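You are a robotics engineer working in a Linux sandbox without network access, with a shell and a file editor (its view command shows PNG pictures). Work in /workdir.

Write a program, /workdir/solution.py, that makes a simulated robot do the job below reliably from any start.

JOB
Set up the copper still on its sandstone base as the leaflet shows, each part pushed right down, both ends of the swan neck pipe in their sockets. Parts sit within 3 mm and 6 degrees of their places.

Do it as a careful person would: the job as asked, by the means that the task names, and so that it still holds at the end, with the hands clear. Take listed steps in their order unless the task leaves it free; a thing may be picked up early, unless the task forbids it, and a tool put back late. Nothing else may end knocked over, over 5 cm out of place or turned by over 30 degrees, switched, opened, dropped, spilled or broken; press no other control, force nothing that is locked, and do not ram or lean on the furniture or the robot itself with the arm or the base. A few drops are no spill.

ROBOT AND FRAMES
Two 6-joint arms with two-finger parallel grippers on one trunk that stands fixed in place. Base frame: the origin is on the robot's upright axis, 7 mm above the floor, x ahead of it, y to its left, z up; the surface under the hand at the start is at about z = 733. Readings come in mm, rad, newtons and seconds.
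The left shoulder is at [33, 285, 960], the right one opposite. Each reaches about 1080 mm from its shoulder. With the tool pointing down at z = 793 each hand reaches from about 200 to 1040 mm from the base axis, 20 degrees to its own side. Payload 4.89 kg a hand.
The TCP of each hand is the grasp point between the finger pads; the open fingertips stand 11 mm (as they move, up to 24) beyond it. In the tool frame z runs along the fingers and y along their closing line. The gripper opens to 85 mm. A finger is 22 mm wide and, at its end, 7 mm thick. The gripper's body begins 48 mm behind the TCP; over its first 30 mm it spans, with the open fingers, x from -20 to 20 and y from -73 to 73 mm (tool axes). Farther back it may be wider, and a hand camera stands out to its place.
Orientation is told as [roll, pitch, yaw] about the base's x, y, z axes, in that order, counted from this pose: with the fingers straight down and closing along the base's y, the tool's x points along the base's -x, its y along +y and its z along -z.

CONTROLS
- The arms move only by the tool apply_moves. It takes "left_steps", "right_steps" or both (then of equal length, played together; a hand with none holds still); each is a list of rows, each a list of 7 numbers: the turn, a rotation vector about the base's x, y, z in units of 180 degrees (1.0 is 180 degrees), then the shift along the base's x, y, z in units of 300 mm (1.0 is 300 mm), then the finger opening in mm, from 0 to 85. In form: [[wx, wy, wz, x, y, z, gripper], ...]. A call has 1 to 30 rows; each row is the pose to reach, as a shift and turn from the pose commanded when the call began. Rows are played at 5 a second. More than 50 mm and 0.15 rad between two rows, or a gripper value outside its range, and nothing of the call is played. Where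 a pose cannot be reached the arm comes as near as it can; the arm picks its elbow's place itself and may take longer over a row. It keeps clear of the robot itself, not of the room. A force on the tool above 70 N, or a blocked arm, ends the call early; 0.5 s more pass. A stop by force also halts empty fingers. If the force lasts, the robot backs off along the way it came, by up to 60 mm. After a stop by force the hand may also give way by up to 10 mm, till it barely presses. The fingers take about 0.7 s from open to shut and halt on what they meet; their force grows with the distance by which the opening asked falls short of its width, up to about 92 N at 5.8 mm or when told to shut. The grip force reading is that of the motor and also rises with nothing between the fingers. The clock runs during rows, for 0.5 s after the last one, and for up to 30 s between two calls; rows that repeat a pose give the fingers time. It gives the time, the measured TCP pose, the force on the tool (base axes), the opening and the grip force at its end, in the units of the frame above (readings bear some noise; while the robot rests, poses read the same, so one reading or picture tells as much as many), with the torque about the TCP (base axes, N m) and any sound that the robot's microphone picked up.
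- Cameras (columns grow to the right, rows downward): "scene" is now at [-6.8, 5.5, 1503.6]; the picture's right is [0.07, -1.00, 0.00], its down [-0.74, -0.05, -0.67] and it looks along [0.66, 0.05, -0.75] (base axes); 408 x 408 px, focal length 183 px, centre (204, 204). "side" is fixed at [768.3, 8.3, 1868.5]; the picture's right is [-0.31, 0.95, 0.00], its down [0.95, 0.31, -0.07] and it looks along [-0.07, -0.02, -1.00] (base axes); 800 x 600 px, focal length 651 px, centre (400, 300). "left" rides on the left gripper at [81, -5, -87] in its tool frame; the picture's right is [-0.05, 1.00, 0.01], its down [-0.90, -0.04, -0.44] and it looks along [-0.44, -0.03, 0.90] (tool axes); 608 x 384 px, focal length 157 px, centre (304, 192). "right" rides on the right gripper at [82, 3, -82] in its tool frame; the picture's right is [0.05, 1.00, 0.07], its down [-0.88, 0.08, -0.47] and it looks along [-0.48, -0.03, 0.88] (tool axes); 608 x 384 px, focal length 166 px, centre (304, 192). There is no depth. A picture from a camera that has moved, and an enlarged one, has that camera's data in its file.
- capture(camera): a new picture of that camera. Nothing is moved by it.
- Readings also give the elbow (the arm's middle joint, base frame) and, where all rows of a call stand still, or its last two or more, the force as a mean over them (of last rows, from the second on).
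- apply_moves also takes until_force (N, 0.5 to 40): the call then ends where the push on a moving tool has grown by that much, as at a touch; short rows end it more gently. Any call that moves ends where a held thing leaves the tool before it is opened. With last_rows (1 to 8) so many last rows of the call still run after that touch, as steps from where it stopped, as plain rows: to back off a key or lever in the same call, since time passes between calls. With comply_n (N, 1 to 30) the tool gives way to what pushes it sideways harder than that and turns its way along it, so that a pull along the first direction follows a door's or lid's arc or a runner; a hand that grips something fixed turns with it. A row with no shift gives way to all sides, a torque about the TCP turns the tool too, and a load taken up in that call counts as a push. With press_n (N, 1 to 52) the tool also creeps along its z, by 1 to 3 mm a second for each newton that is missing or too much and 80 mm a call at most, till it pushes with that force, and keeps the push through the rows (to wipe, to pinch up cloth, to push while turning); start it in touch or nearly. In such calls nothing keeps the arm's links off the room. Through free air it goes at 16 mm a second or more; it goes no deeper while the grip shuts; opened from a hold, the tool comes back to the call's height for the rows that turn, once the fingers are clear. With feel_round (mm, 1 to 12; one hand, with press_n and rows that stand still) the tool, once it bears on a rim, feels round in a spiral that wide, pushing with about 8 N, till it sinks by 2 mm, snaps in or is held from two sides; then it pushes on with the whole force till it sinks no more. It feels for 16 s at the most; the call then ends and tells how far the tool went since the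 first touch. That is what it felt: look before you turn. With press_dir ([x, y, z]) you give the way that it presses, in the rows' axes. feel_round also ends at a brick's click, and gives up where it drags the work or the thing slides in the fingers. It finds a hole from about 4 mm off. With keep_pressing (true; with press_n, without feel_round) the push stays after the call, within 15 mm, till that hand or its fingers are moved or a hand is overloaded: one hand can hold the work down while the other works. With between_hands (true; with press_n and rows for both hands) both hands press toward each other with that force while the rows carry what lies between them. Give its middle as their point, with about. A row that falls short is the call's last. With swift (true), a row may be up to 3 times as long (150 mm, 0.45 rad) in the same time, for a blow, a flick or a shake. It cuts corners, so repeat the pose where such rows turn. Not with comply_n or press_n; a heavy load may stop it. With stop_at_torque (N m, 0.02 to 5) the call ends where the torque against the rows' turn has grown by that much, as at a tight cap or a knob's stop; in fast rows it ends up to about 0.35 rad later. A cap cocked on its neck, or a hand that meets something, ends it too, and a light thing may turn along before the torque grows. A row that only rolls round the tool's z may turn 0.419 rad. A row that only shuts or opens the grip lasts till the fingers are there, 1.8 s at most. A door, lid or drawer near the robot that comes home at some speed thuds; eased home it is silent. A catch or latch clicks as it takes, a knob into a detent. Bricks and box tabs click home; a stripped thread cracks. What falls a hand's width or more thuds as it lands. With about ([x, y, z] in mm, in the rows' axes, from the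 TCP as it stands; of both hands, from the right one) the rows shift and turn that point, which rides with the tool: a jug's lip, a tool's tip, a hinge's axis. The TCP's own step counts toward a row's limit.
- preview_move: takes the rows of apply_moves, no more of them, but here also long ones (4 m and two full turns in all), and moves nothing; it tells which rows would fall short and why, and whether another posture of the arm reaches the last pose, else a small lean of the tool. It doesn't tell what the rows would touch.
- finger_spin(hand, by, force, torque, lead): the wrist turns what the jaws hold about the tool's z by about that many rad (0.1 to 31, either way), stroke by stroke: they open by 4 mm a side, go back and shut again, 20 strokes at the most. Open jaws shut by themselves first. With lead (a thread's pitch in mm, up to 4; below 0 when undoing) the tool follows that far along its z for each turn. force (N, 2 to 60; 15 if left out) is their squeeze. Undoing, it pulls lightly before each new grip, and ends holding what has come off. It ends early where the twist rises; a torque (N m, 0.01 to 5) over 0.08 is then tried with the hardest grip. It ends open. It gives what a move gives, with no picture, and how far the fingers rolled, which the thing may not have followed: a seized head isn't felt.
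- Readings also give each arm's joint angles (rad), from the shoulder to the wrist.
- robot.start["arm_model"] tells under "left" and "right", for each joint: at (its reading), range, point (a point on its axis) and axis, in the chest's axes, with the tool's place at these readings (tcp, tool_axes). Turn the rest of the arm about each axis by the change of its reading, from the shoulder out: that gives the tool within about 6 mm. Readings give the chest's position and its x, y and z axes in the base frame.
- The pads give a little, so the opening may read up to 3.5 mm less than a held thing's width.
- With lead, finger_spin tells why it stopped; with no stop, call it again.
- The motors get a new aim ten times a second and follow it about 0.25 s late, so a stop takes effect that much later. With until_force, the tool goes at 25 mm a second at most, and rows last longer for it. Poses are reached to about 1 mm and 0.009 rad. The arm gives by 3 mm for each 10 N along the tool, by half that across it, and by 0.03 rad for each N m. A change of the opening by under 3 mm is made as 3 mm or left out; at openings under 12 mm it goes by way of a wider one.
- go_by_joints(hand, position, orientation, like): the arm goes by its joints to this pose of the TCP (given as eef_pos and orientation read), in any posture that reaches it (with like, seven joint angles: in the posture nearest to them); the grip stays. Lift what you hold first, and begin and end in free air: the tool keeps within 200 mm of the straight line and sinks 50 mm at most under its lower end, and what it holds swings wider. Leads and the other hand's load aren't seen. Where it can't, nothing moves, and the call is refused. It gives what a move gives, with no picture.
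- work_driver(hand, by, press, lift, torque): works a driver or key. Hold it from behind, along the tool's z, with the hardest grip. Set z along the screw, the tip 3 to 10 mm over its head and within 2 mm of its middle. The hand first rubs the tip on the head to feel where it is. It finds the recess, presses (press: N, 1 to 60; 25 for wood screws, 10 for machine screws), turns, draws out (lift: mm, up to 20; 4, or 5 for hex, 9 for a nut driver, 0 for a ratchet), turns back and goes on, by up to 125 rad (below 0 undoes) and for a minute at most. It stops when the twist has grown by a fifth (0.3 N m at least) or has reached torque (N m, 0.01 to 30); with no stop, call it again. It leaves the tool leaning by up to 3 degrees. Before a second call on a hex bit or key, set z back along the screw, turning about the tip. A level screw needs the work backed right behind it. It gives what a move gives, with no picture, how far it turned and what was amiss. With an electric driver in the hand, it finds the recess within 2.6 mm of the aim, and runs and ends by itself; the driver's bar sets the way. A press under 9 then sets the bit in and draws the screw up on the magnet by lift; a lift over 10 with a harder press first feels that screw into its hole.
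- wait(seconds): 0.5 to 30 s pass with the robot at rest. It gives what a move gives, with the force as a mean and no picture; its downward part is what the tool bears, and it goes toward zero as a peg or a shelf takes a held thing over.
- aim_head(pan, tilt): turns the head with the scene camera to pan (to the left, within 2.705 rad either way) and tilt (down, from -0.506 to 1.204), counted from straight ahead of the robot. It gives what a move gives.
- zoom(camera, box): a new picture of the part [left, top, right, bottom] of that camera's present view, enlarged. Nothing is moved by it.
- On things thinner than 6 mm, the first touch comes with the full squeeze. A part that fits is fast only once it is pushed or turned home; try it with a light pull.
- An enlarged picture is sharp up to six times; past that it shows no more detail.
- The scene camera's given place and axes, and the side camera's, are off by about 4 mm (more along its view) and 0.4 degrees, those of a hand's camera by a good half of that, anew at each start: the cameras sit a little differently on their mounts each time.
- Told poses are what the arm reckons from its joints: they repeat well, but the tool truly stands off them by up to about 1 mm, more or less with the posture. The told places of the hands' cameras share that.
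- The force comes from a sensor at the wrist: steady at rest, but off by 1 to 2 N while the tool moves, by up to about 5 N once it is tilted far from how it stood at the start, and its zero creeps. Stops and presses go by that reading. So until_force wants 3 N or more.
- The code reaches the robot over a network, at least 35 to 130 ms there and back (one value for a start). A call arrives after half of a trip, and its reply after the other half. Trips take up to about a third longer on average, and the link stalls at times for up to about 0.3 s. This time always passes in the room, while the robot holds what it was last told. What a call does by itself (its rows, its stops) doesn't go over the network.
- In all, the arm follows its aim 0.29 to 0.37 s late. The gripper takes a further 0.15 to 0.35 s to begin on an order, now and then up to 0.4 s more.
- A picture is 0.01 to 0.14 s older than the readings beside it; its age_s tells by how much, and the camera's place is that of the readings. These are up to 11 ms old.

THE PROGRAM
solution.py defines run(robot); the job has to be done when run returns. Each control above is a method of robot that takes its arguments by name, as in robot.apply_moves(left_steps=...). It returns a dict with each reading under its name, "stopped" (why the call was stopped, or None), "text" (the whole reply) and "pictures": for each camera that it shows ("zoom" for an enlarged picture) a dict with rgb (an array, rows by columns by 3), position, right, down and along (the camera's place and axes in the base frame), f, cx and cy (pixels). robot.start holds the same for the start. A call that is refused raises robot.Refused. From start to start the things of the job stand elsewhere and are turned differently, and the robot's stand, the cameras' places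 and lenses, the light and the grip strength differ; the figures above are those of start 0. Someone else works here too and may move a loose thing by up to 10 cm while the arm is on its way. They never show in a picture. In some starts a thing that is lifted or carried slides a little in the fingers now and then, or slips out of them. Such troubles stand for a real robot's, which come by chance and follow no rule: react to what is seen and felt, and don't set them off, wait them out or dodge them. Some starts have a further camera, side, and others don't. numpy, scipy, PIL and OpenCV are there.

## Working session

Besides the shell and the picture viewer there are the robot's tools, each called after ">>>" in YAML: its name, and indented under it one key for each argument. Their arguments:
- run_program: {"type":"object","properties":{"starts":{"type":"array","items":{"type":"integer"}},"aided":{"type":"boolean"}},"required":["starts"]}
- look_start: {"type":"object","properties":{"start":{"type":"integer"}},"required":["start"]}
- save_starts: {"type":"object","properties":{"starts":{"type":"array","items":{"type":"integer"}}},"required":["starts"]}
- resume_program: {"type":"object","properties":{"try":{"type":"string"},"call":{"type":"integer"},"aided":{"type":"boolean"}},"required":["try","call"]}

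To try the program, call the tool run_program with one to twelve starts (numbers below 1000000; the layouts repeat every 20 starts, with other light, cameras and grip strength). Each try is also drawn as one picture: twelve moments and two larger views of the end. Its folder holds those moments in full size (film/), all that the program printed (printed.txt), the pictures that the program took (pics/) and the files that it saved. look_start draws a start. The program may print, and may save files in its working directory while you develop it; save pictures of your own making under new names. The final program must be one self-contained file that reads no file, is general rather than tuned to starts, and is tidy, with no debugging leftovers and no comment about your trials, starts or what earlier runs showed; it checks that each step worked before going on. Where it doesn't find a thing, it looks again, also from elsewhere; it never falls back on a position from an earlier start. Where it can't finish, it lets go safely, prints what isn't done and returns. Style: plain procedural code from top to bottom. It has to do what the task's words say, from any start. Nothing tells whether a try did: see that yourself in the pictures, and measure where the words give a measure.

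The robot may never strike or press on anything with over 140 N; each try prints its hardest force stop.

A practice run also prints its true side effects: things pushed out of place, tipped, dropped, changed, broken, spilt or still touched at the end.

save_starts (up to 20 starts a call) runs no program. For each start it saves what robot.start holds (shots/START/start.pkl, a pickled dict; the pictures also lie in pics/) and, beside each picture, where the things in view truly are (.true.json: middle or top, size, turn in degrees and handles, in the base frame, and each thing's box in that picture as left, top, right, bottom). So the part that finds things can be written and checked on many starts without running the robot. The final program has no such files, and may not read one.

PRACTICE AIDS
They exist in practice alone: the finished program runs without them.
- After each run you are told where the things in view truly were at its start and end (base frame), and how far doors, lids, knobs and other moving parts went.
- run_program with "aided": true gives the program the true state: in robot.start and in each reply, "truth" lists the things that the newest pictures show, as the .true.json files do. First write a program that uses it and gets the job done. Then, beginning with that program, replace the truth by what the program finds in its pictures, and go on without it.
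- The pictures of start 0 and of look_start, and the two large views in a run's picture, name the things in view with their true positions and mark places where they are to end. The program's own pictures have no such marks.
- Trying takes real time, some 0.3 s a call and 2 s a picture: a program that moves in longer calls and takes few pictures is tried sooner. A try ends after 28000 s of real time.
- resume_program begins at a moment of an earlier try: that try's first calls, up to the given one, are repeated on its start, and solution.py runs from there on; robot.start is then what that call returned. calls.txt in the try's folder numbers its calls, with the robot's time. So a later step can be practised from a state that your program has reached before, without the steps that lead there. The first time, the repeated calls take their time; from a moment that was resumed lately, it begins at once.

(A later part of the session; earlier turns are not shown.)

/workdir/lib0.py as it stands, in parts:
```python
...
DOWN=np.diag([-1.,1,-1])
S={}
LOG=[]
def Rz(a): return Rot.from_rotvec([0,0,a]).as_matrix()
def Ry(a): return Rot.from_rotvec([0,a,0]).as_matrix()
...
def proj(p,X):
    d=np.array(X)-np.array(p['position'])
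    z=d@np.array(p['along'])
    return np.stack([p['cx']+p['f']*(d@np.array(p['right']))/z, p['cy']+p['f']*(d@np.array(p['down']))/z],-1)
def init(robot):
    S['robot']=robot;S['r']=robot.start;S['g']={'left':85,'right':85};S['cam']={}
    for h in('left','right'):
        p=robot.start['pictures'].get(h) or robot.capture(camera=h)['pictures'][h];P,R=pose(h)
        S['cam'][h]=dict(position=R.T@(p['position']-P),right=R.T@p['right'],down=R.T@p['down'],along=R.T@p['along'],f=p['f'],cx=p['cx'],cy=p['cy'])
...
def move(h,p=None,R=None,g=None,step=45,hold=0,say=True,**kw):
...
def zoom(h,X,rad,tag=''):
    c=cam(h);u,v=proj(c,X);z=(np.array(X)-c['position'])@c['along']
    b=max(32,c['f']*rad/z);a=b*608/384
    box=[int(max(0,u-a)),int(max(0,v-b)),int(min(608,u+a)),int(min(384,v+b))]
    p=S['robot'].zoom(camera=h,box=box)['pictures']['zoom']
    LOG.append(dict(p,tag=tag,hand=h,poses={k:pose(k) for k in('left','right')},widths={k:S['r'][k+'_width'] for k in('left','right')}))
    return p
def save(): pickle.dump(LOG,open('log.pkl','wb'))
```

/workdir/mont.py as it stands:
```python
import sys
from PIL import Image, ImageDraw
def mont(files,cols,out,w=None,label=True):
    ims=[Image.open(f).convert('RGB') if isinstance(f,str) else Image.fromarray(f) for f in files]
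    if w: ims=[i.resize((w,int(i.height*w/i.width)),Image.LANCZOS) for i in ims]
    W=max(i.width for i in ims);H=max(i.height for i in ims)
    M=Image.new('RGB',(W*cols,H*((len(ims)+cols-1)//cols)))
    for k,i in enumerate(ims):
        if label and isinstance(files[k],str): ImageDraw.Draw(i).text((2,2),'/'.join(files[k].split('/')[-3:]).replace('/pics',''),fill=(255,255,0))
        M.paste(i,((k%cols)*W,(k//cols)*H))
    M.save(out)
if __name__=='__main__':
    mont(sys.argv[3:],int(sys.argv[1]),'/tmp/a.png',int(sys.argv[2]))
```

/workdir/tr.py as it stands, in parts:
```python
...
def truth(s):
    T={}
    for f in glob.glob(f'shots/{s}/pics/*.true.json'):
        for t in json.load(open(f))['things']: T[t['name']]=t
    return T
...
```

View /tmp/a.png

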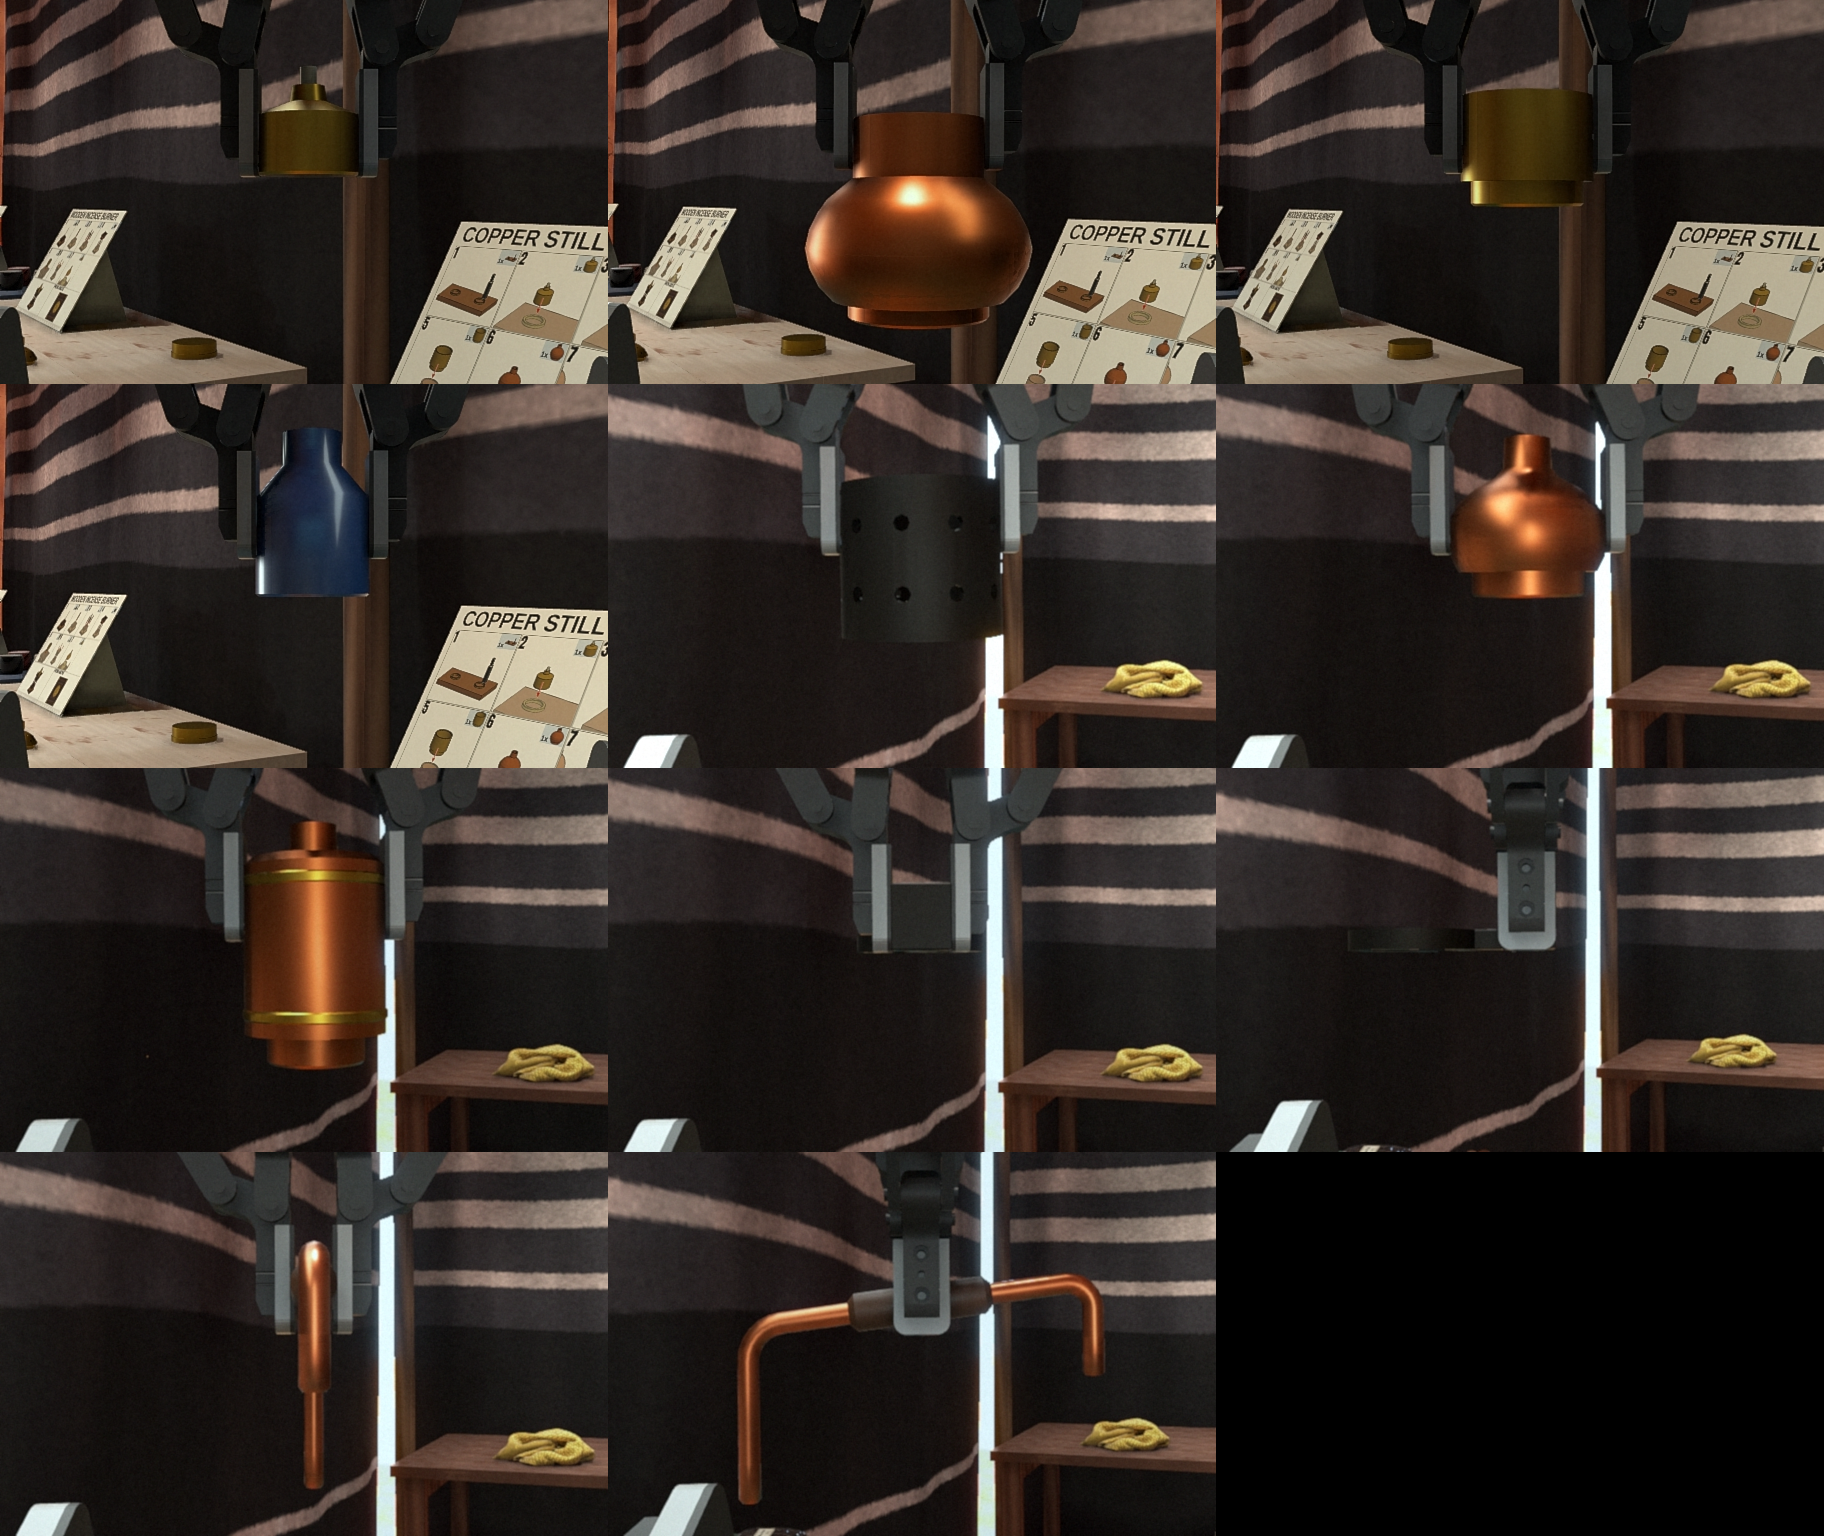

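View /tmp/b.png

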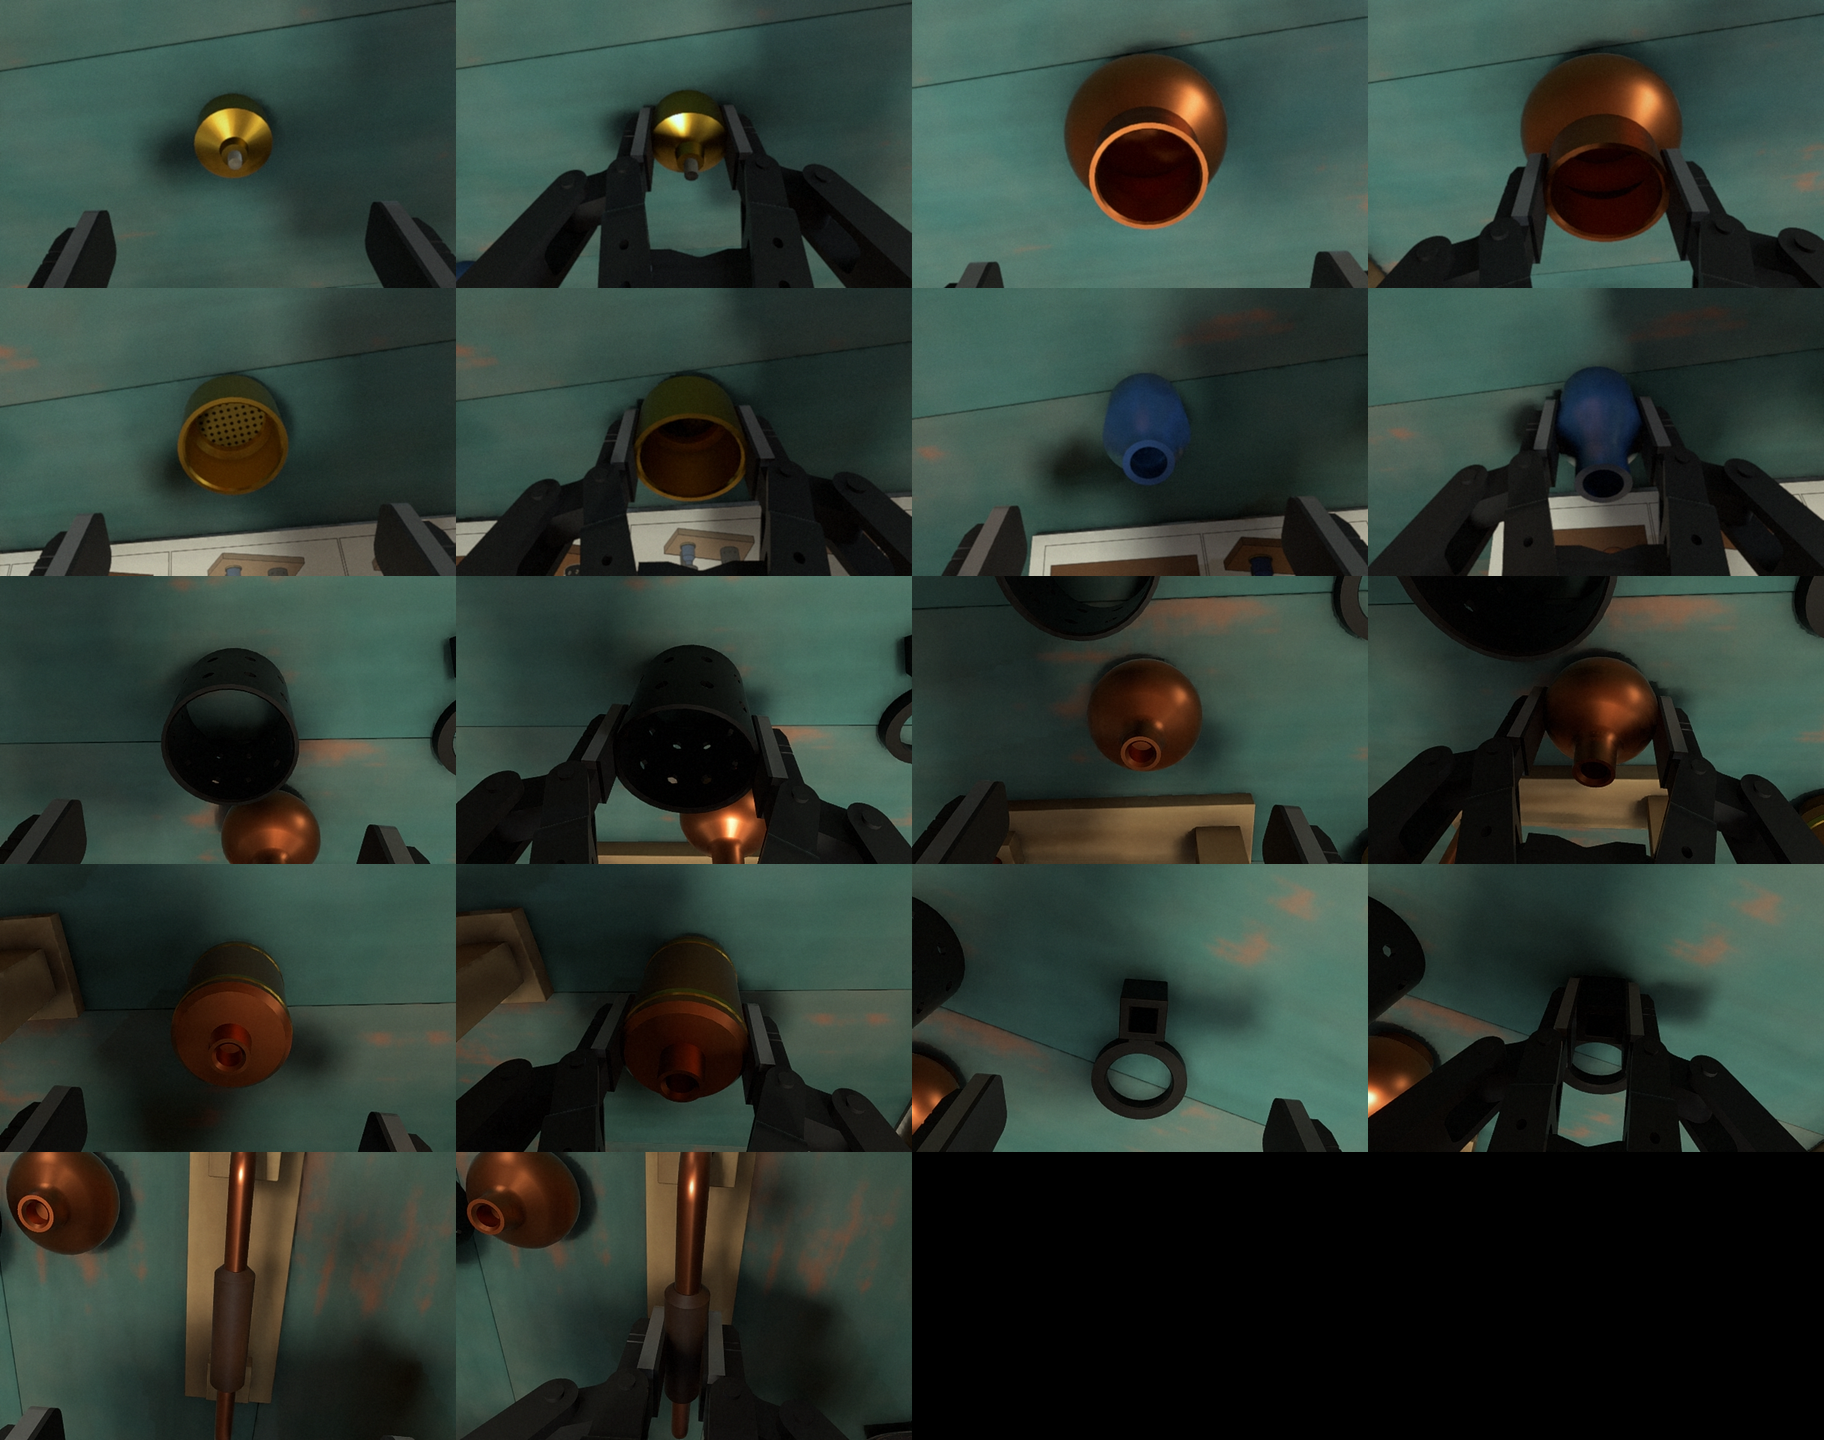

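```bash
cd /workdir; cat > rect.py <<'E'
import pickle,cv2,numpy as np,sys
from lib0 import proj
from mont import mont
L=pickle.load(open('runs/004_start0/log.pkl','rb'))
s=0.985
gz=dict(burner=22.1,pot=75.6,column=32.5,flask=35.2,stove=50,dome=36.2,cooler=66,bracket=24.3,pipe=107)
def rect(p,W,zlo,zhi,k):
    n=p['tag'].split('_')[0];h='left' if p['hand']=='right' else 'right'
    P,R=p['poses'][h];O=P+R[:,2]*gz[n]
    up=-R[:,2];d=O-p['position'];rt=np.cross(d,up);rt/=np.linalg.norm(rt)
    x,z=np.meshgrid(np.arange(-W,W,1/k),np.arange(zhi,zlo,-1/k))
    uv=proj(p,O+s*(x[...,None]*rt+z[...,None]*up)).astype(np.float32)-0.5
    im=cv2.remap(p['rgb'],uv[...,0],uv[...,1],cv2.INTER_CUBIC)
    im=(255*(im/255.)**0.6).astype(np.uint8)
    ov=im.copy()
    for a in range(-W//10*10,W,10):
        cv2.line(ov,((a+W)*k,0),((a+W)*k,9999),(0,255,255),1);cv2.putText(im,str(a),((a+W)*k+2,12),0,0.45,(255,255,255))
    for a in range(zlo//10*10,zhi,10):
        cv2.line(ov,(0,(zhi-a)*k),(9999,(zhi-a)*k),(0,255,255),1);cv2.putText(im,str(a),(2,(zhi-a)*k-2),0,0.45,(255,255,255))
    return cv2.addWeighted(im,0.75,ov,0.25,0)
D={p['tag']:p for p in L}
mont([rect(D[n+'_side'],48,-5,92,6) for n in 'burner pot column flask dome cooler'.split()],3,'/tmp/a.png')
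mont([rect(D['pipe_side2'],90,5,120,7)],1,'/tmp/b.png')
E
python3 rect.py
```

```text
(no output)
```

View /tmp/a.png

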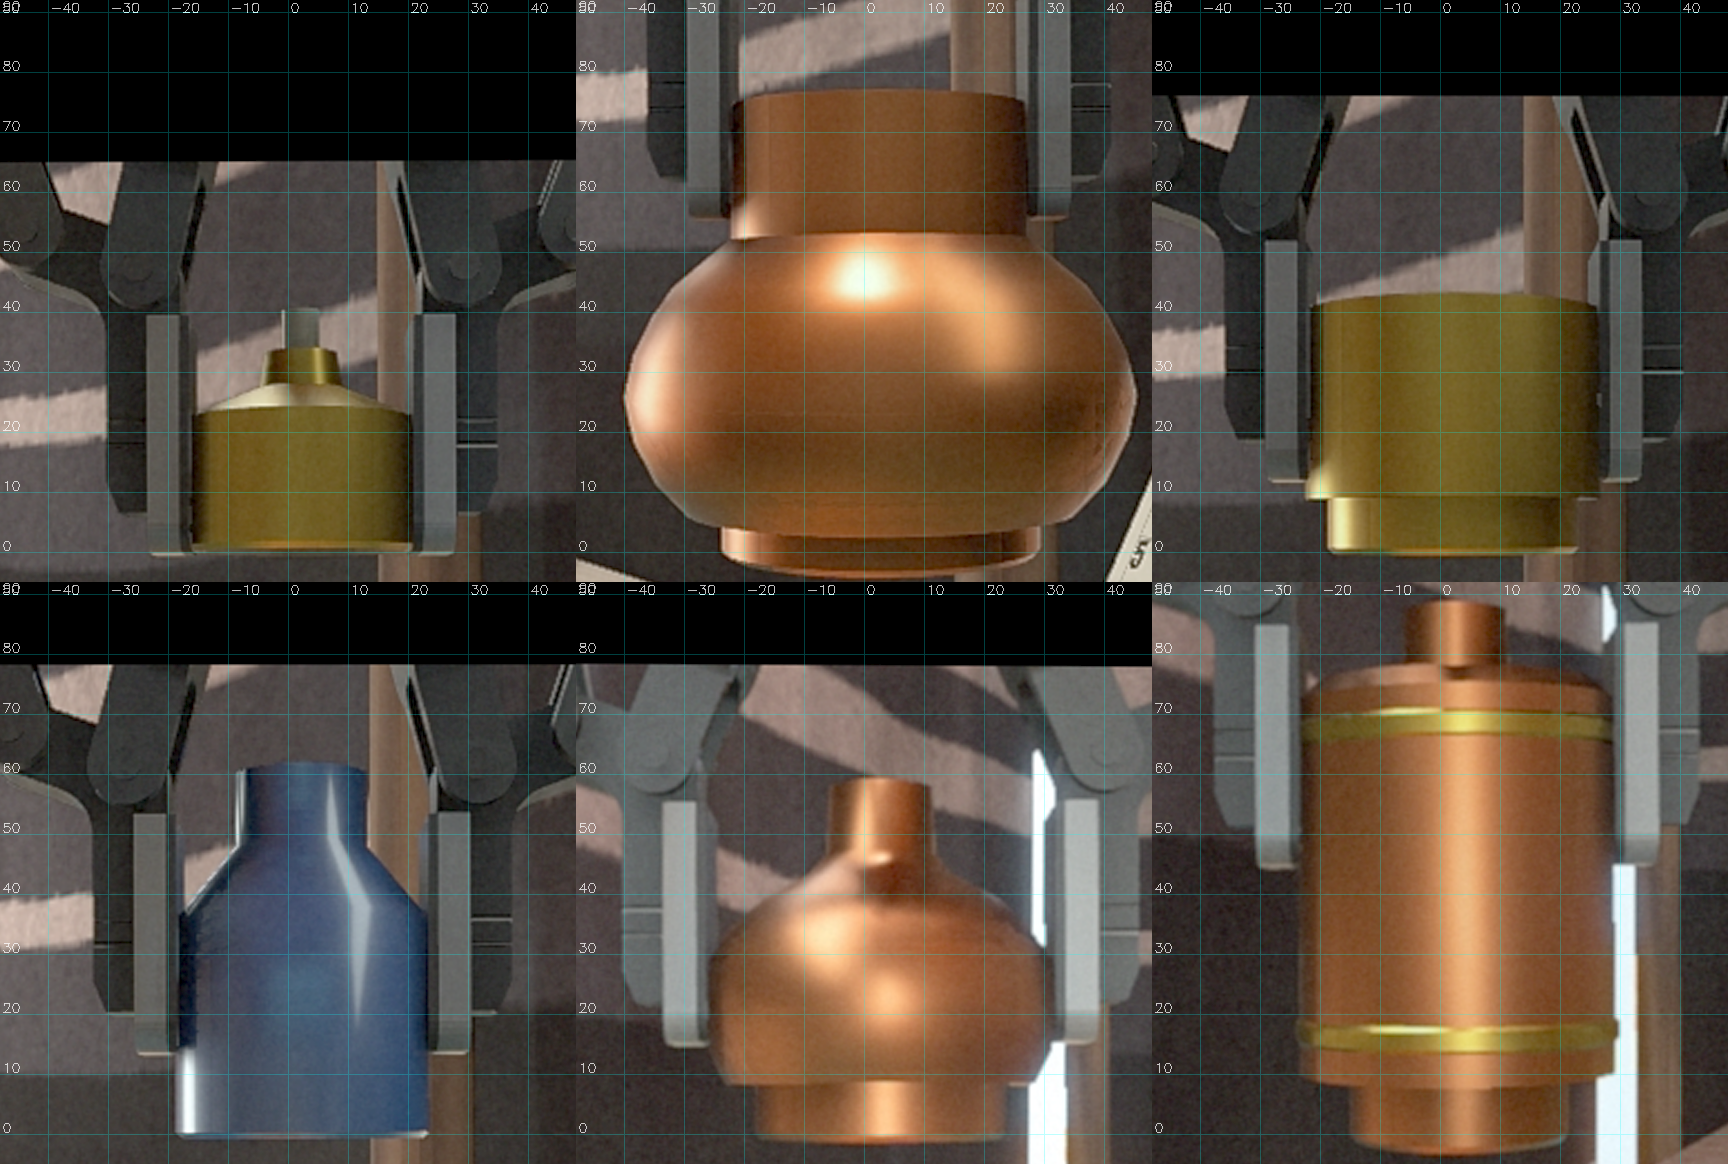

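View /tmp/b.png

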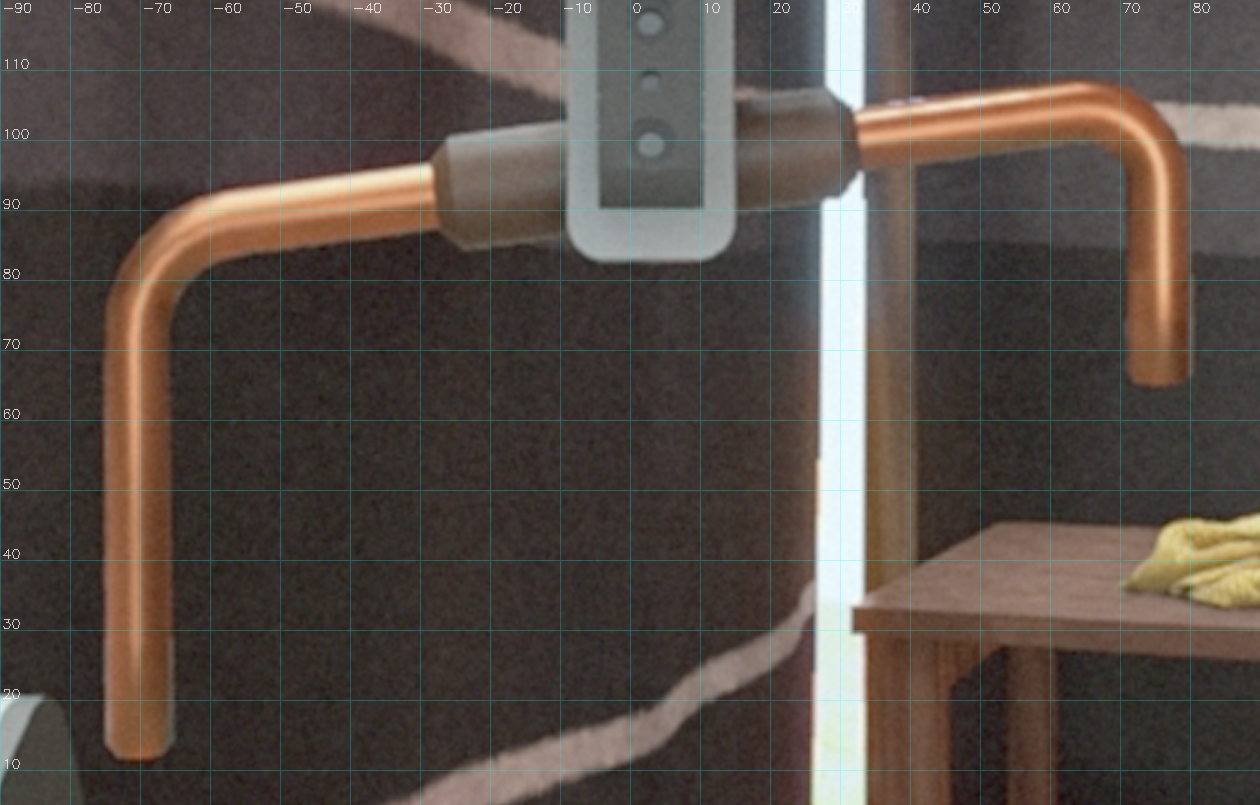

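```bash
cd /workdir; cat > ex2.py <<'E'
def short(t): return t['name'].split()[-1] if 'drum' not in t['name'] else t['name'].split()[1]
def run(robot):
    init(robot);t0=time.time()
    T={short(t):t for t in robot.start['truth']}
    move('left',[500,430,1150],DOWN,say=False);move('right',[500,-430,1150],DOWN,say=False)
    robot.aim_head(pan=0,tilt=0.85)
    r=robot.capture(camera='scene');LOG.append(dict(r['pictures']['scene'],tag='whole'))
    T.update({short(t):t for t in r['truth']})
    for v in (140,215):
        for u in (70,159,248):
            r=robot.zoom(camera='scene',box=[u,v,u+91,v+91]);LOG.append(dict(r['pictures']['zoom'],tag='tile'))
            T.update({short(t):t for t in r['truth']})
    json.dump(T,open('truth.json','w'))
    z0=T['base']['foot_top_z'][0];c=np.array(T['base']['centre']);c[2]=z0+20
    for h,sg in(('left',1),('right',-1)):
        for yaw,tilt in((0,0),(80,0),(-80,0),(0,-25)):
            R=Rz(np.radians(yaw-sg*30))@Ry(np.radians(tilt))@DOWN
            d=R@np.array([-0.15,0,1]);d/=np.linalg.norm(d)
            move(h,c-270*d-R@S['cam'][h]['position'],R,say=False)
            zoom(h,c,125,'base')
        move(h,[500,sg*430,1150],DOWN,say=False)
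    save();print(time.time()-t0)
E
cat lib0.py ex2.py > solution.py
```

```text
(no output)
```

>>> run_program:
  starts: [0,2,10]
  aided: true

```text
start 0: the program ran to its end; ended at 39 s after 28 calls; force stops 0; side effects: none; picture: runs/005_start0/film.png
truly, at the start (base frame, mm): sandstone still base middle [615.0, 51.0, 791.0], turned 13.0 degrees; brass spirit burner middle [683.0, 312.0, 753.0], turned -31.0 degrees; iron stove drum middle [677.0, -326.0, 761.0], turned 131.0 degrees; copper still pot middle [496.0, 308.0, 769.0], turned -66.0 degrees; brass herb column middle [837.0, 294.0, 753.0], turned 11.0 degrees; copper onion dome middle [752.0, -299.0, 762.0], turned -13.0 degrees; blue scent flask middle [845.0, 122.0, 763.0], turned 152.0 degrees; iron ring bracket middle [670.0, -196.0, 745.0], turned 115.0 degrees; copper cooler drum middle [841.0, -130.0, 776.0], turned -4.0 degrees; copper swan neck pipe middle [851.0, -318.0, 794.0], turned -82.0 degrees
truly, at the end (base frame, mm): sandstone still base middle [615.0, 51.0, 791.0], turned 13.0 degrees; brass spirit burner middle [683.0, 312.0, 753.0], turned -31.0 degrees; iron stove drum middle [677.0, -326.0, 761.0], turned 131.0 degrees; copper still pot middle [496.0, 308.0, 769.0], turned -66.0 degrees; brass herb column middle [837.0, 294.0, 753.0], turned 11.0 degrees; copper onion dome middle [752.0, -299.0, 762.0], turned -13.0 degrees; blue scent flask middle [845.0, 122.0, 763.0], turned 152.0 degrees; iron ring bracket middle [670.0, -196.0, 745.0], turned 115.0 degrees; copper cooler drum middle [841.0, -130.0, 776.0], turned -4.0 degrees; copper swan neck pipe middle [851.0, -318.0, 794.0], turned -82.0 degrees
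25.06315302848816

start 2: the program ran to its end; ended at 42 s after 28 calls; force stops 0; side effects: none; picture: runs/005_start2/film.png
truly, at the start (base frame, mm): sandstone still base middle [663.0, 31.0, 796.0], turned 166.0 degrees; brass spirit burner middle [454.0, -10.0, 754.0], turned -142.0 degrees; iron stove drum middle [793.0, 314.0, 762.0], turned 143.0 degrees; copper still pot middle [613.0, 486.0, 772.0], turned -59.0 degrees; brass herb column middle [411.0, 181.0, 754.0], turned -88.0 degrees; copper onion dome middle [674.0, -202.0, 763.0], turned -155.0 degrees; blue scent flask middle [525.0, 262.0, 764.0], turned 34.0 degrees; iron ring bracket middle [586.0, -363.0, 745.0], turned 35.0 degrees; copper cooler drum middle [459.0, -205.0, 779.0], turned 68.0 degrees; copper swan neck pipe middle [813.0, -240.0, 799.0], turned -98.0 degrees; leaflet middle [980.0, 283.0, 867.0], turned -85.0 degrees; pipe holder middle [813.0, -240.0, 774.0], turned -98.0 degrees
truly, at the end (base frame, mm): sandstone still base middle [663.0, 31.0, 796.0], turned 166.0 degrees; brass spirit burner middle [454.0, -10.0, 754.0], turned -142.0 degrees; iron stove drum middle [793.0, 314.0, 762.0], turned 143.0 degrees; copper still pot middle [613.0, 486.0, 772.0], turned -59.0 degrees; brass herb column middle [411.0, 181.0, 754.0], turned -88.0 degrees; copper onion dome middle [674.0, -202.0, 763.0], turned -155.0 degrees; blue scent flask middle [525.0, 262.0, 764.0], turned 34.0 degrees; iron ring bracket middle [586.0, -363.0, 745.0], turned 35.0 degrees; copper cooler drum middle [459.0, -205.0, 779.0], turned 68.0 degrees; copper swan neck pipe middle [813.0, -240.0, 799.0], turned -98.0 degrees
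26.450462818145752

start 10: the program ran to its end; ended at 39 s after 28 calls; force stops 0; side effects: none; picture: runs/005_start10/film.png
truly, at the start (base frame, mm): sandstone still base middle [701.0, 122.0, 805.0], turned -69.0 degrees; brass spirit burner middle [751.0, 485.0, 768.0], turned -53.0 degrees; iron stove drum middle [619.0, -273.0, 776.0], turned -173.0 degrees; copper still pot middle [689.0, -158.0, 784.0], turned 119.0 degrees; brass herb column middle [526.0, -250.0, 768.0], turned 92.0 degrees; copper onion dome middle [743.0, 358.0, 777.0], turned 97.0 degrees; blue scent flask middle [484.0, 129.0, 778.0], turned 148.0 degrees; iron ring bracket middle [575.0, -3.0, 761.0], turned -87.0 degrees; copper cooler drum middle [429.0, 293.0, 790.0], turned 128.0 degrees; copper swan neck pipe middle [916.0, -82.0, 808.0], turned -70.0 degrees; leaflet middle [950.0, 262.0, 887.0], turned -81.0 degrees
truly, at the end (base frame, mm): sandstone still base middle [701.0, 122.0, 805.0], turned -69.0 degrees; brass spirit burner middle [751.0, 485.0, 768.0], turned -53.0 degrees; iron stove drum middle [619.0, -273.0, 776.0], turned -173.0 degrees; copper still pot middle [689.0, -158.0, 784.0], turned 119.0 degrees; brass herb column middle [526.0, -250.0, 768.0], turned 92.0 degrees; copper onion dome middle [743.0, 358.0, 777.0], turned 97.0 degrees; blue scent flask middle [484.0, 129.0, 778.0], turned 148.0 degrees; iron ring bracket middle [575.0, -3.0, 761.0], turned -87.0 degrees; copper cooler drum middle [429.0, 293.0, 790.0], turned 128.0 degrees; copper swan neck pipe middle [916.0, -82.0, 808.0], turned -70.0 degrees
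25.058926820755005
```

```bash
cd /workdir; python3 -c "
import pickle,glob
from mont import mont
L=pickle.load(open(sorted(glob.glob('runs/*_start2/log.pkl'))[-1],'rb'))
mont([p['rgb'] for p in L if p['tag']=='base'][:5]+[L[0]['rgb']],3,'/tmp/a.png')
"
```

```text
(no output)
```

View /tmp/a.png

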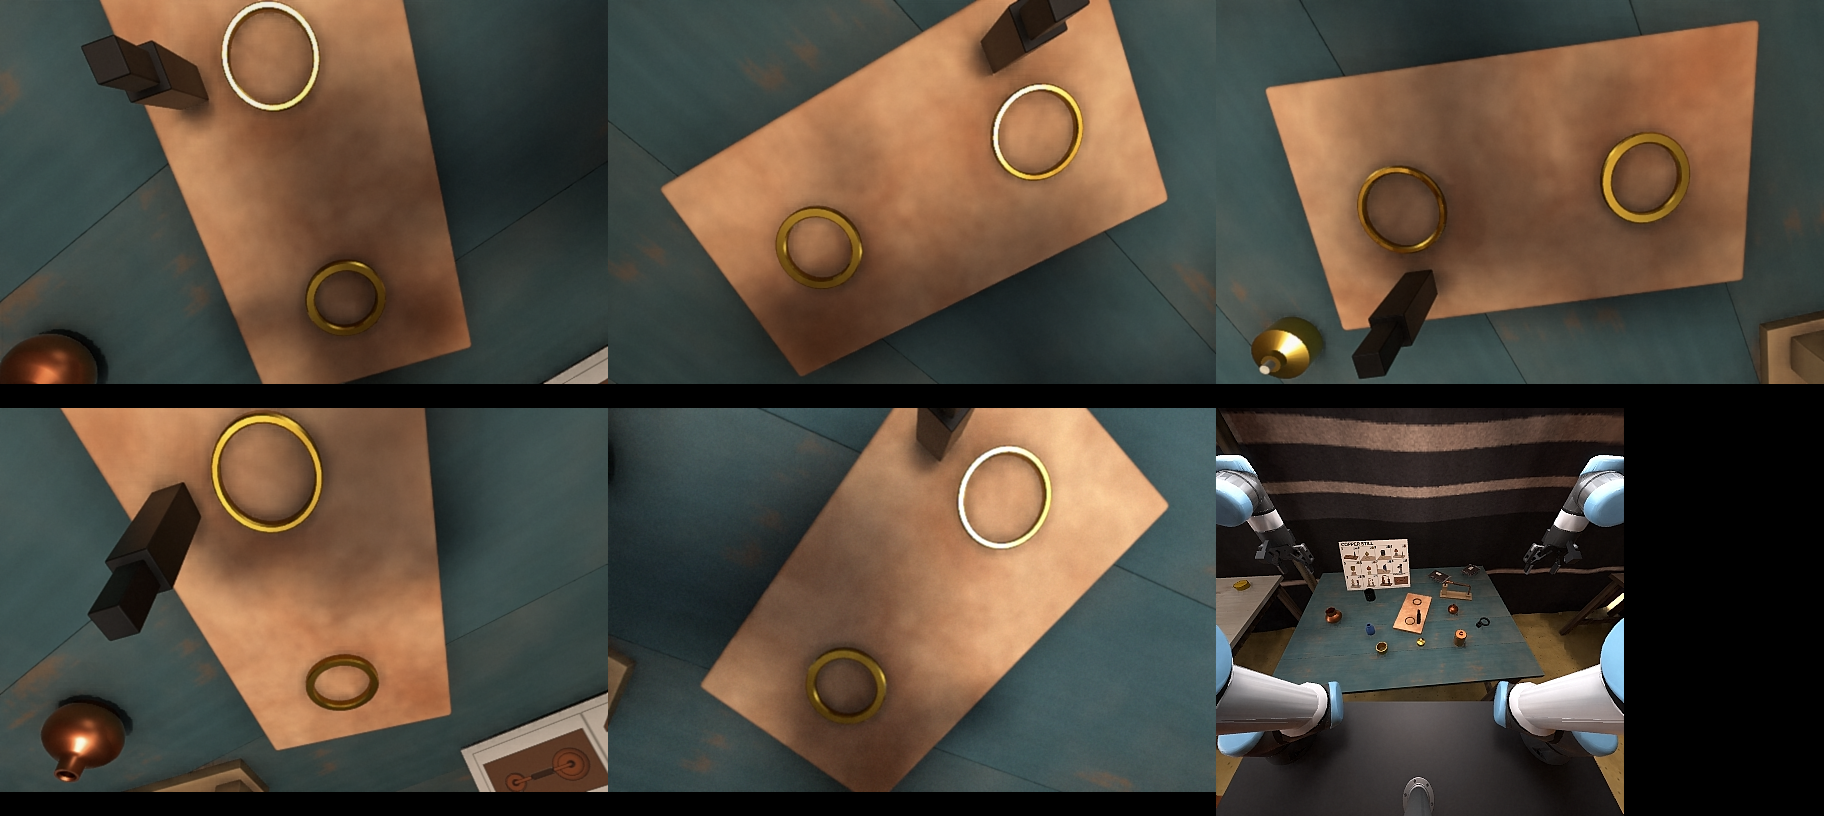

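```bash
cd /workdir; mkdir -p src; cat > src/a_head.py <<'E'
"""Sets up the copper still in the order of its leaflet.

Every thing has a small mesh (mm, at scale 1). Its outline is searched for in the pictures and then
fitted to their edges. Poses are 4 x 4 matrices in the base frame.
"""
import cv2
import numpy as np
from scipy.spatial.transform import Rotation


# ---------------------------------------------------------------- poses

def make_pose(place, yaw=0.0):
    pose = np.eye(4)
    pose[:3, :3] = turn([0, 0, yaw])
    pose[:3, 3] = place
    return pose


def turn(vector):
    return Rotation.from_rotvec(vector).as_matrix()


def turn_between(a, b):
    return Rotation.from_matrix(b[:3, :3] @ a[:3, :3].T).as_rotvec()


def apply(pose, points):
    return np.asarray(points, float) @ pose[:3, :3].T + pose[:3, 3]


def yaw_of(pose):
    """Heading of a thing or of a tool that points down; both have their y to the left at zero."""
    return np.arctan2(-pose[0, 1], pose[1, 1])


def tilt_of(pose):
    return np.arccos(np.clip(pose[2, 2], -1, 1))


def wrap(angle):
    return (angle + np.pi) % (2 * np.pi) - np.pi


def unit(vectors):
    return vectors / (np.linalg.norm(vectors, axis=-1, keepdims=True) + 1e-12)


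def tool_pose(place, yaw):
    """The tool pointing straight down."""
    return make_pose(place, yaw) @ np.diag([-1.0, 1.0, -1.0, 1.0])

E
cat > src/b_mesh.py <<'E'

# ---------------------------------------------------------------- shapes

def loft(rings):
    """Triangles that join a row of closed rings of points."""
    a, d = rings[:-1], rings[1:]
    b, c = np.roll(a, -1, axis=1), np.roll(d, -1, axis=1)
    return np.concatenate([np.stack([a, b, c], 2), np.stack([a, c, d], 2)]).reshape(-1, 3, 3)


def lathe(profile, x=0.0, y=0.0, sides=36):
    """A round body from (radius, height) pairs: out along the foot, up the outside, down the inside."""
    a = np.arange(sides) * 2 * np.pi / sides
    return loft(np.array([np.c_[x + r * np.cos(a), y + r * np.sin(a), np.full(sides, z)] for r, z in profile]))


def block(profile, x=0.0, y=0.0):
    """A square body from (half length, half width, height) rows, ordered as for lathe."""
    return loft(np.array([[(x + a, y - b, z), (x + a, y + b, z), (x - a, y + b, z), (x - a, y - b, z)]
                          for a, b, z in profile], float))


def box(x, y, half_x, half_y, low, high):
    return block([(0, 0, low), (half_x, half_y, low), (half_x, half_y, high), (0, 0, high)], x, y)


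def tube(path, radius, sides=16):
    """A closed tube along (x, z) points."""
    path = np.insert(np.array(path, float), 1, 0, axis=1)
    runs = unit(np.diff(path, axis=0))
    ways = unit(np.r_[runs[:1], runs] + np.r_[runs, runs[-1:]])
    a = np.arange(sides)[:, None] * 2 * np.pi / sides
    rings = [p + radius * (np.cos(a) * [0, 1, 0] + np.sin(a) * np.cross(w, [0, 1, 0])) for p, w in zip(path, ways)]
    return loft(np.array([path[0] + 0 * a] + rings + [path[-1] + 0 * a]))


def make_shape(*pieces):
    """Joins (colour, triangles) pieces and lists their edges, each with the normals of its two faces."""
    faces, colours, ends, normals = [], [], [], []
    for colour, triangles in pieces:
        cross = np.cross(triangles[:, 1] - triangles[:, 0], triangles[:, 2] - triangles[:, 0])
        real = np.linalg.norm(cross, axis=1) > 1e-6
        faces.append(triangles[real])
        colours += [colour] * int(real.sum())
        seen = {}
        for corners, normal in zip(triangles[real].round(6).tolist(), unit(cross[real])):
            for a, b in zip(corners, corners[1:] + corners[:1]):
                other = seen.pop((*b, *a), None)
                if other is None:
                    seen[(*a, *b)] = normal
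                elif other @ normal < 0.99999:
                    ends.append((a, b))
                    normals.append((normal, other))
    normals = np.array(normals)
    return {"faces": np.concatenate(faces), "colours": np.array(colours), "ends": np.array(ends),
            "normals": normals, "sharp": (normals[:, 0] * normals[:, 1]).sum(1) < 0.73}

E
cat > src/d_fit.py <<'E'

# ---------------------------------------------------------------- outlines and their fit to edges

def project(view, points):
    local = (points - view["pose"][:3, 3]) @ view["pose"][:3, :3]
    return view["centre"] + view["f"] * local[..., :2] / np.maximum(local[..., 2:], 1.0)


def in_picture(view, pixels, margin=2):
    return ((pixels > margin) & (pixels < np.array(view["rgb"].shape[1::-1]) - 1 - margin)).all(-1)


def sample(image, pixels):
    pixels = pixels.astype(np.float32)
    return cv2.remap(image, pixels[..., 0], pixels[..., 1], cv2.INTER_LINEAR, borderMode=cv2.BORDER_REPLICATE)


def hidden(points, faces, eye, slack=1.5):
    """Which points lie more than slack behind one of the triangles, as seen from eye."""
    corners = faces - eye
    corners = corners[np.linalg.det(corners) < -1e-3]
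    rays = (points - eye).astype(np.float32)
    mix = np.linalg.inv(corners).astype(np.float32)
    a, b, c = (mix[:, :, k] @ rays.T for k in range(3))
    behind = a + b + c > 1 + slack / np.linalg.norm(rays, axis=1)
    return (behind & (a > 0) & (b > 0) & (c > 0)).any(0)


def outline(shape, eye, count):
    """Evenly spread points, with their directions, on the edges that show from eye (in the shape's frame)."""
    ends = shape["ends"]
    facing = np.einsum("efk,ek->ef", shape["normals"], eye - ends[:, 0]) > 0
    ends = ends[(facing[:, 0] != facing[:, 1]) | (facing[:, 0] & shape["sharp"])]
    lengths = np.linalg.norm(unit(ends[:, 1] - eye) - unit(ends[:, 0] - eye), axis=1)
    total = np.cumsum(lengths)
    marks = (np.arange(count) + 0.5) * total[-1] / count
    index = np.searchsorted(total, marks)
    runs = ends[index, 1] - ends[index, 0]
    points = ends[index, 1] - runs * ((total[index] - marks) / lengths[index])[:, None]
    shown = ~hidden(points, shape["faces"], eye)
    return points[shown], unit(runs[shown])


def outline_in_view(view, shape, pose, scale, count):
    """The outline's points in the base frame, their pixels and their normals in the picture."""
    eye = view["pose"][:3, 3]
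    points, ways = outline(shape, apply(np.linalg.inv(pose), eye) / scale, count)
    points, ways = apply(pose, points * scale), ways @ pose[:3, :3].T
    pixels = project(view, points)
    across = unit(project(view, points + 0.1 * ways) - pixels)[:, ::-1] * [1, -1]
    shown = in_picture(view, pixels) & ~hidden(points, view["cover"], eye)
    return points[shown], pixels[shown], across[shown]


def nearest_edges(view, pixels, across, reach):
    """For each pixel, the offset along its normal to the likeliest edge within reach, and that edge's strength."""
    steps = np.arange(-np.ceil(2.5 * reach) - 2, np.ceil(2.5 * reach) + 2.1, 0.5)
    lines = pixels[:, None] + steps[:, None] * across[:, None]
    along = (across[:, ::-1] * [1, -1])[:, None]
    profile = np.mean([sample(view["smooth"], lines + k * along) for k in (-1.5, 0, 1.5)], axis=0)
    slope = np.linalg.norm(profile[:, 2:] - profile[:, :-2], axis=2)
    before, here, after = slope[:, :-2], slope[:, 1:-1], slope[:, 2:]
    offsets = steps[2:-2] + 0.25 * (after - before) / np.maximum(2 * here - before - after, 1e-6)
    peaks = here * ((here >= before) & (here > after) & (here > view["grain"]))
    best = (np.arange(len(pixels)), np.argmax(peaks ** 0.7 * np.exp(-0.5 * (offsets / reach) ** 2), axis=1))
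    return np.where(peaks[best] > 0, offsets[best], 0), peaks[best]


def edge_equations(view, shape, pose, scale, reach_mm, count):
    """Outline points, how their offsets (mm) grow with their motion, the offsets, and weights."""
    points, pixels, across = outline_in_view(view, shape, pose, scale, count)
    if len(points) < 10:
        return np.zeros((0, 3)), np.zeros((0, 3)), np.zeros(0), np.zeros(0)
    local = (points - view["pose"][:3, 3]) @ view["pose"][:3, :3]
    pixel_mm = local[:, 2] / view["f"]
    reach = np.clip(reach_mm / np.median(pixel_mm), 1.0, 16.0)
    offsets, strength = nearest_edges(view, pixels, across, reach)
    gradient = np.c_[across, -(across * local[:, :2]).sum(1) / local[:, 2]] @ view["pose"][:3, :3].T
    weights = strength / (strength + view["grain"]) / (1 + (offsets / reach) ** 2) ** 2
    return points, gradient, offsets * pixel_mm, weights


def nudge(pose, step):
    """The pose shifted along and turned about its own axes."""
    change = make_pose(step[:3])
    change[:3, :3] = turn(step[3:6])
    return pose @ change

E
cat > dev.py <<'E'
import pickle,glob,json,sys,time
import numpy as np,cv2
from mont import mont
def load_src(g,names=None):
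    for f in sorted(glob.glob('/workdir/src/*.py')):
        if names is None or f.split('/')[-1][0] in names: exec(compile(open(f).read(),f,'exec'),g)
load_src(globals())
def view_of(p):
    P=np.eye(4);P[:3,:3]=Rotation.from_matrix(np.c_[p['right'],p['down'],p['along']]).as_matrix();P[:3,3]=p['position']
    sm=cv2.GaussianBlur(p['rgb'].astype(np.float32),(0,0),0.7)
    g=np.linalg.norm(sm[:,2:]-sm[:,:-2],axis=2)/2
    v=dict(rgb=p['rgb'],smooth=sm,pose=P,f=p['f'],centre=np.array([p['cx'],p['cy']])-0.5,grain=max(1.2,1.5*float(np.median(g))),cover=np.zeros((0,3,3)),tag=p.get('tag'))
    if 'hand' in p:
        T=np.eye(4);T[:3,3],T[:3,:3]=p['poses'][p['hand']];v['tool']=T;v['hand']=p['hand'];v['width']=p['widths'][p['hand']]
    return v
def draw(view,items,k=1,gamma=0.7,n=900):
    im=(255*(view['rgb']/255.)**gamma).astype(np.uint8)
    im=cv2.resize(im,None,fx=k,fy=k,interpolation=cv2.INTER_CUBIC)
    for shape,pose,s in items:
        _,px,_=outline_in_view(view,shape,pose,s,n)
        for q in (px+0.5)*k-0.5: im[int(round(q[1])),int(round(q[0]))]=(0,255,0)
    return im
E
cat > m_base.py <<'E'
from dev import *
P0=dict(hx=135,hy=75,t=16,x1=-72.5,y1=0,o1=25.5,i1=20,h1=5,x2=72.5,y2=0,o2=25.5,i2=22,h2=5,px=72.5,py=47,a=10,b=7,sh=88,top=118)
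def mk(P):
    g=lambda k:P[k];t=g('t')
    return make_shape(('stone',box(0,0,g('hx'),g('hy'),0,t)),
     ('brass',lathe([(g('i1'),t),(g('o1'),t),(g('o1'),t+g('h1')),(g('i1'),t+g('h1')),(g('i1'),t)],g('x1'),g('y1'))),
     ('brass',lathe([(g('i2'),t),(g('o2'),t),(g('o2'),t+g('h2')),(g('i2'),t+g('h2')),(g('i2'),t)],g('x2'),g('y2'))),
     ('iron',block([(0,0,t),(g('a'),g('a'),t),(g('a'),g('a'),g('sh')),(g('b'),g('b'),g('sh')),(g('b'),g('b'),g('top')),(0,0,g('top'))],g('px'),g('py'))))
if __name__=='__main__':
    d='runs/005_start2'
    L=pickle.load(open(d+'/log.pkl','rb'));t=json.load(open(d+'/truth.json'))['base']
    pose=make_pose([*t['centre'][:2],t['foot_top_z'][0]],np.radians(t['yaw']));s=t['size'][0]/270
    V=[view_of(p) for p in L if p['tag']=='base']
    ims=[]
    for v in V[1:3]:
        x,y=np.meshgrid(np.arange(-150,150,1/3),np.arange(90,-90,-1/3))
        im=sample(v['rgb'],project(v,apply(pose,s*np.stack([x,y,0*x+20],-1))))
        for a in range(-150,150,10): im[::3,(a+150)*3]=255 if a%50==0 else 0
        for a in range(-80,90,10): im[(90-a)*3,::3]=255 if a%50==0 else 0
        ims.append(im)
    mont(ims,2,'/tmp/a.png')
E
python3 m_base.py
```

```text
(no output)
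```

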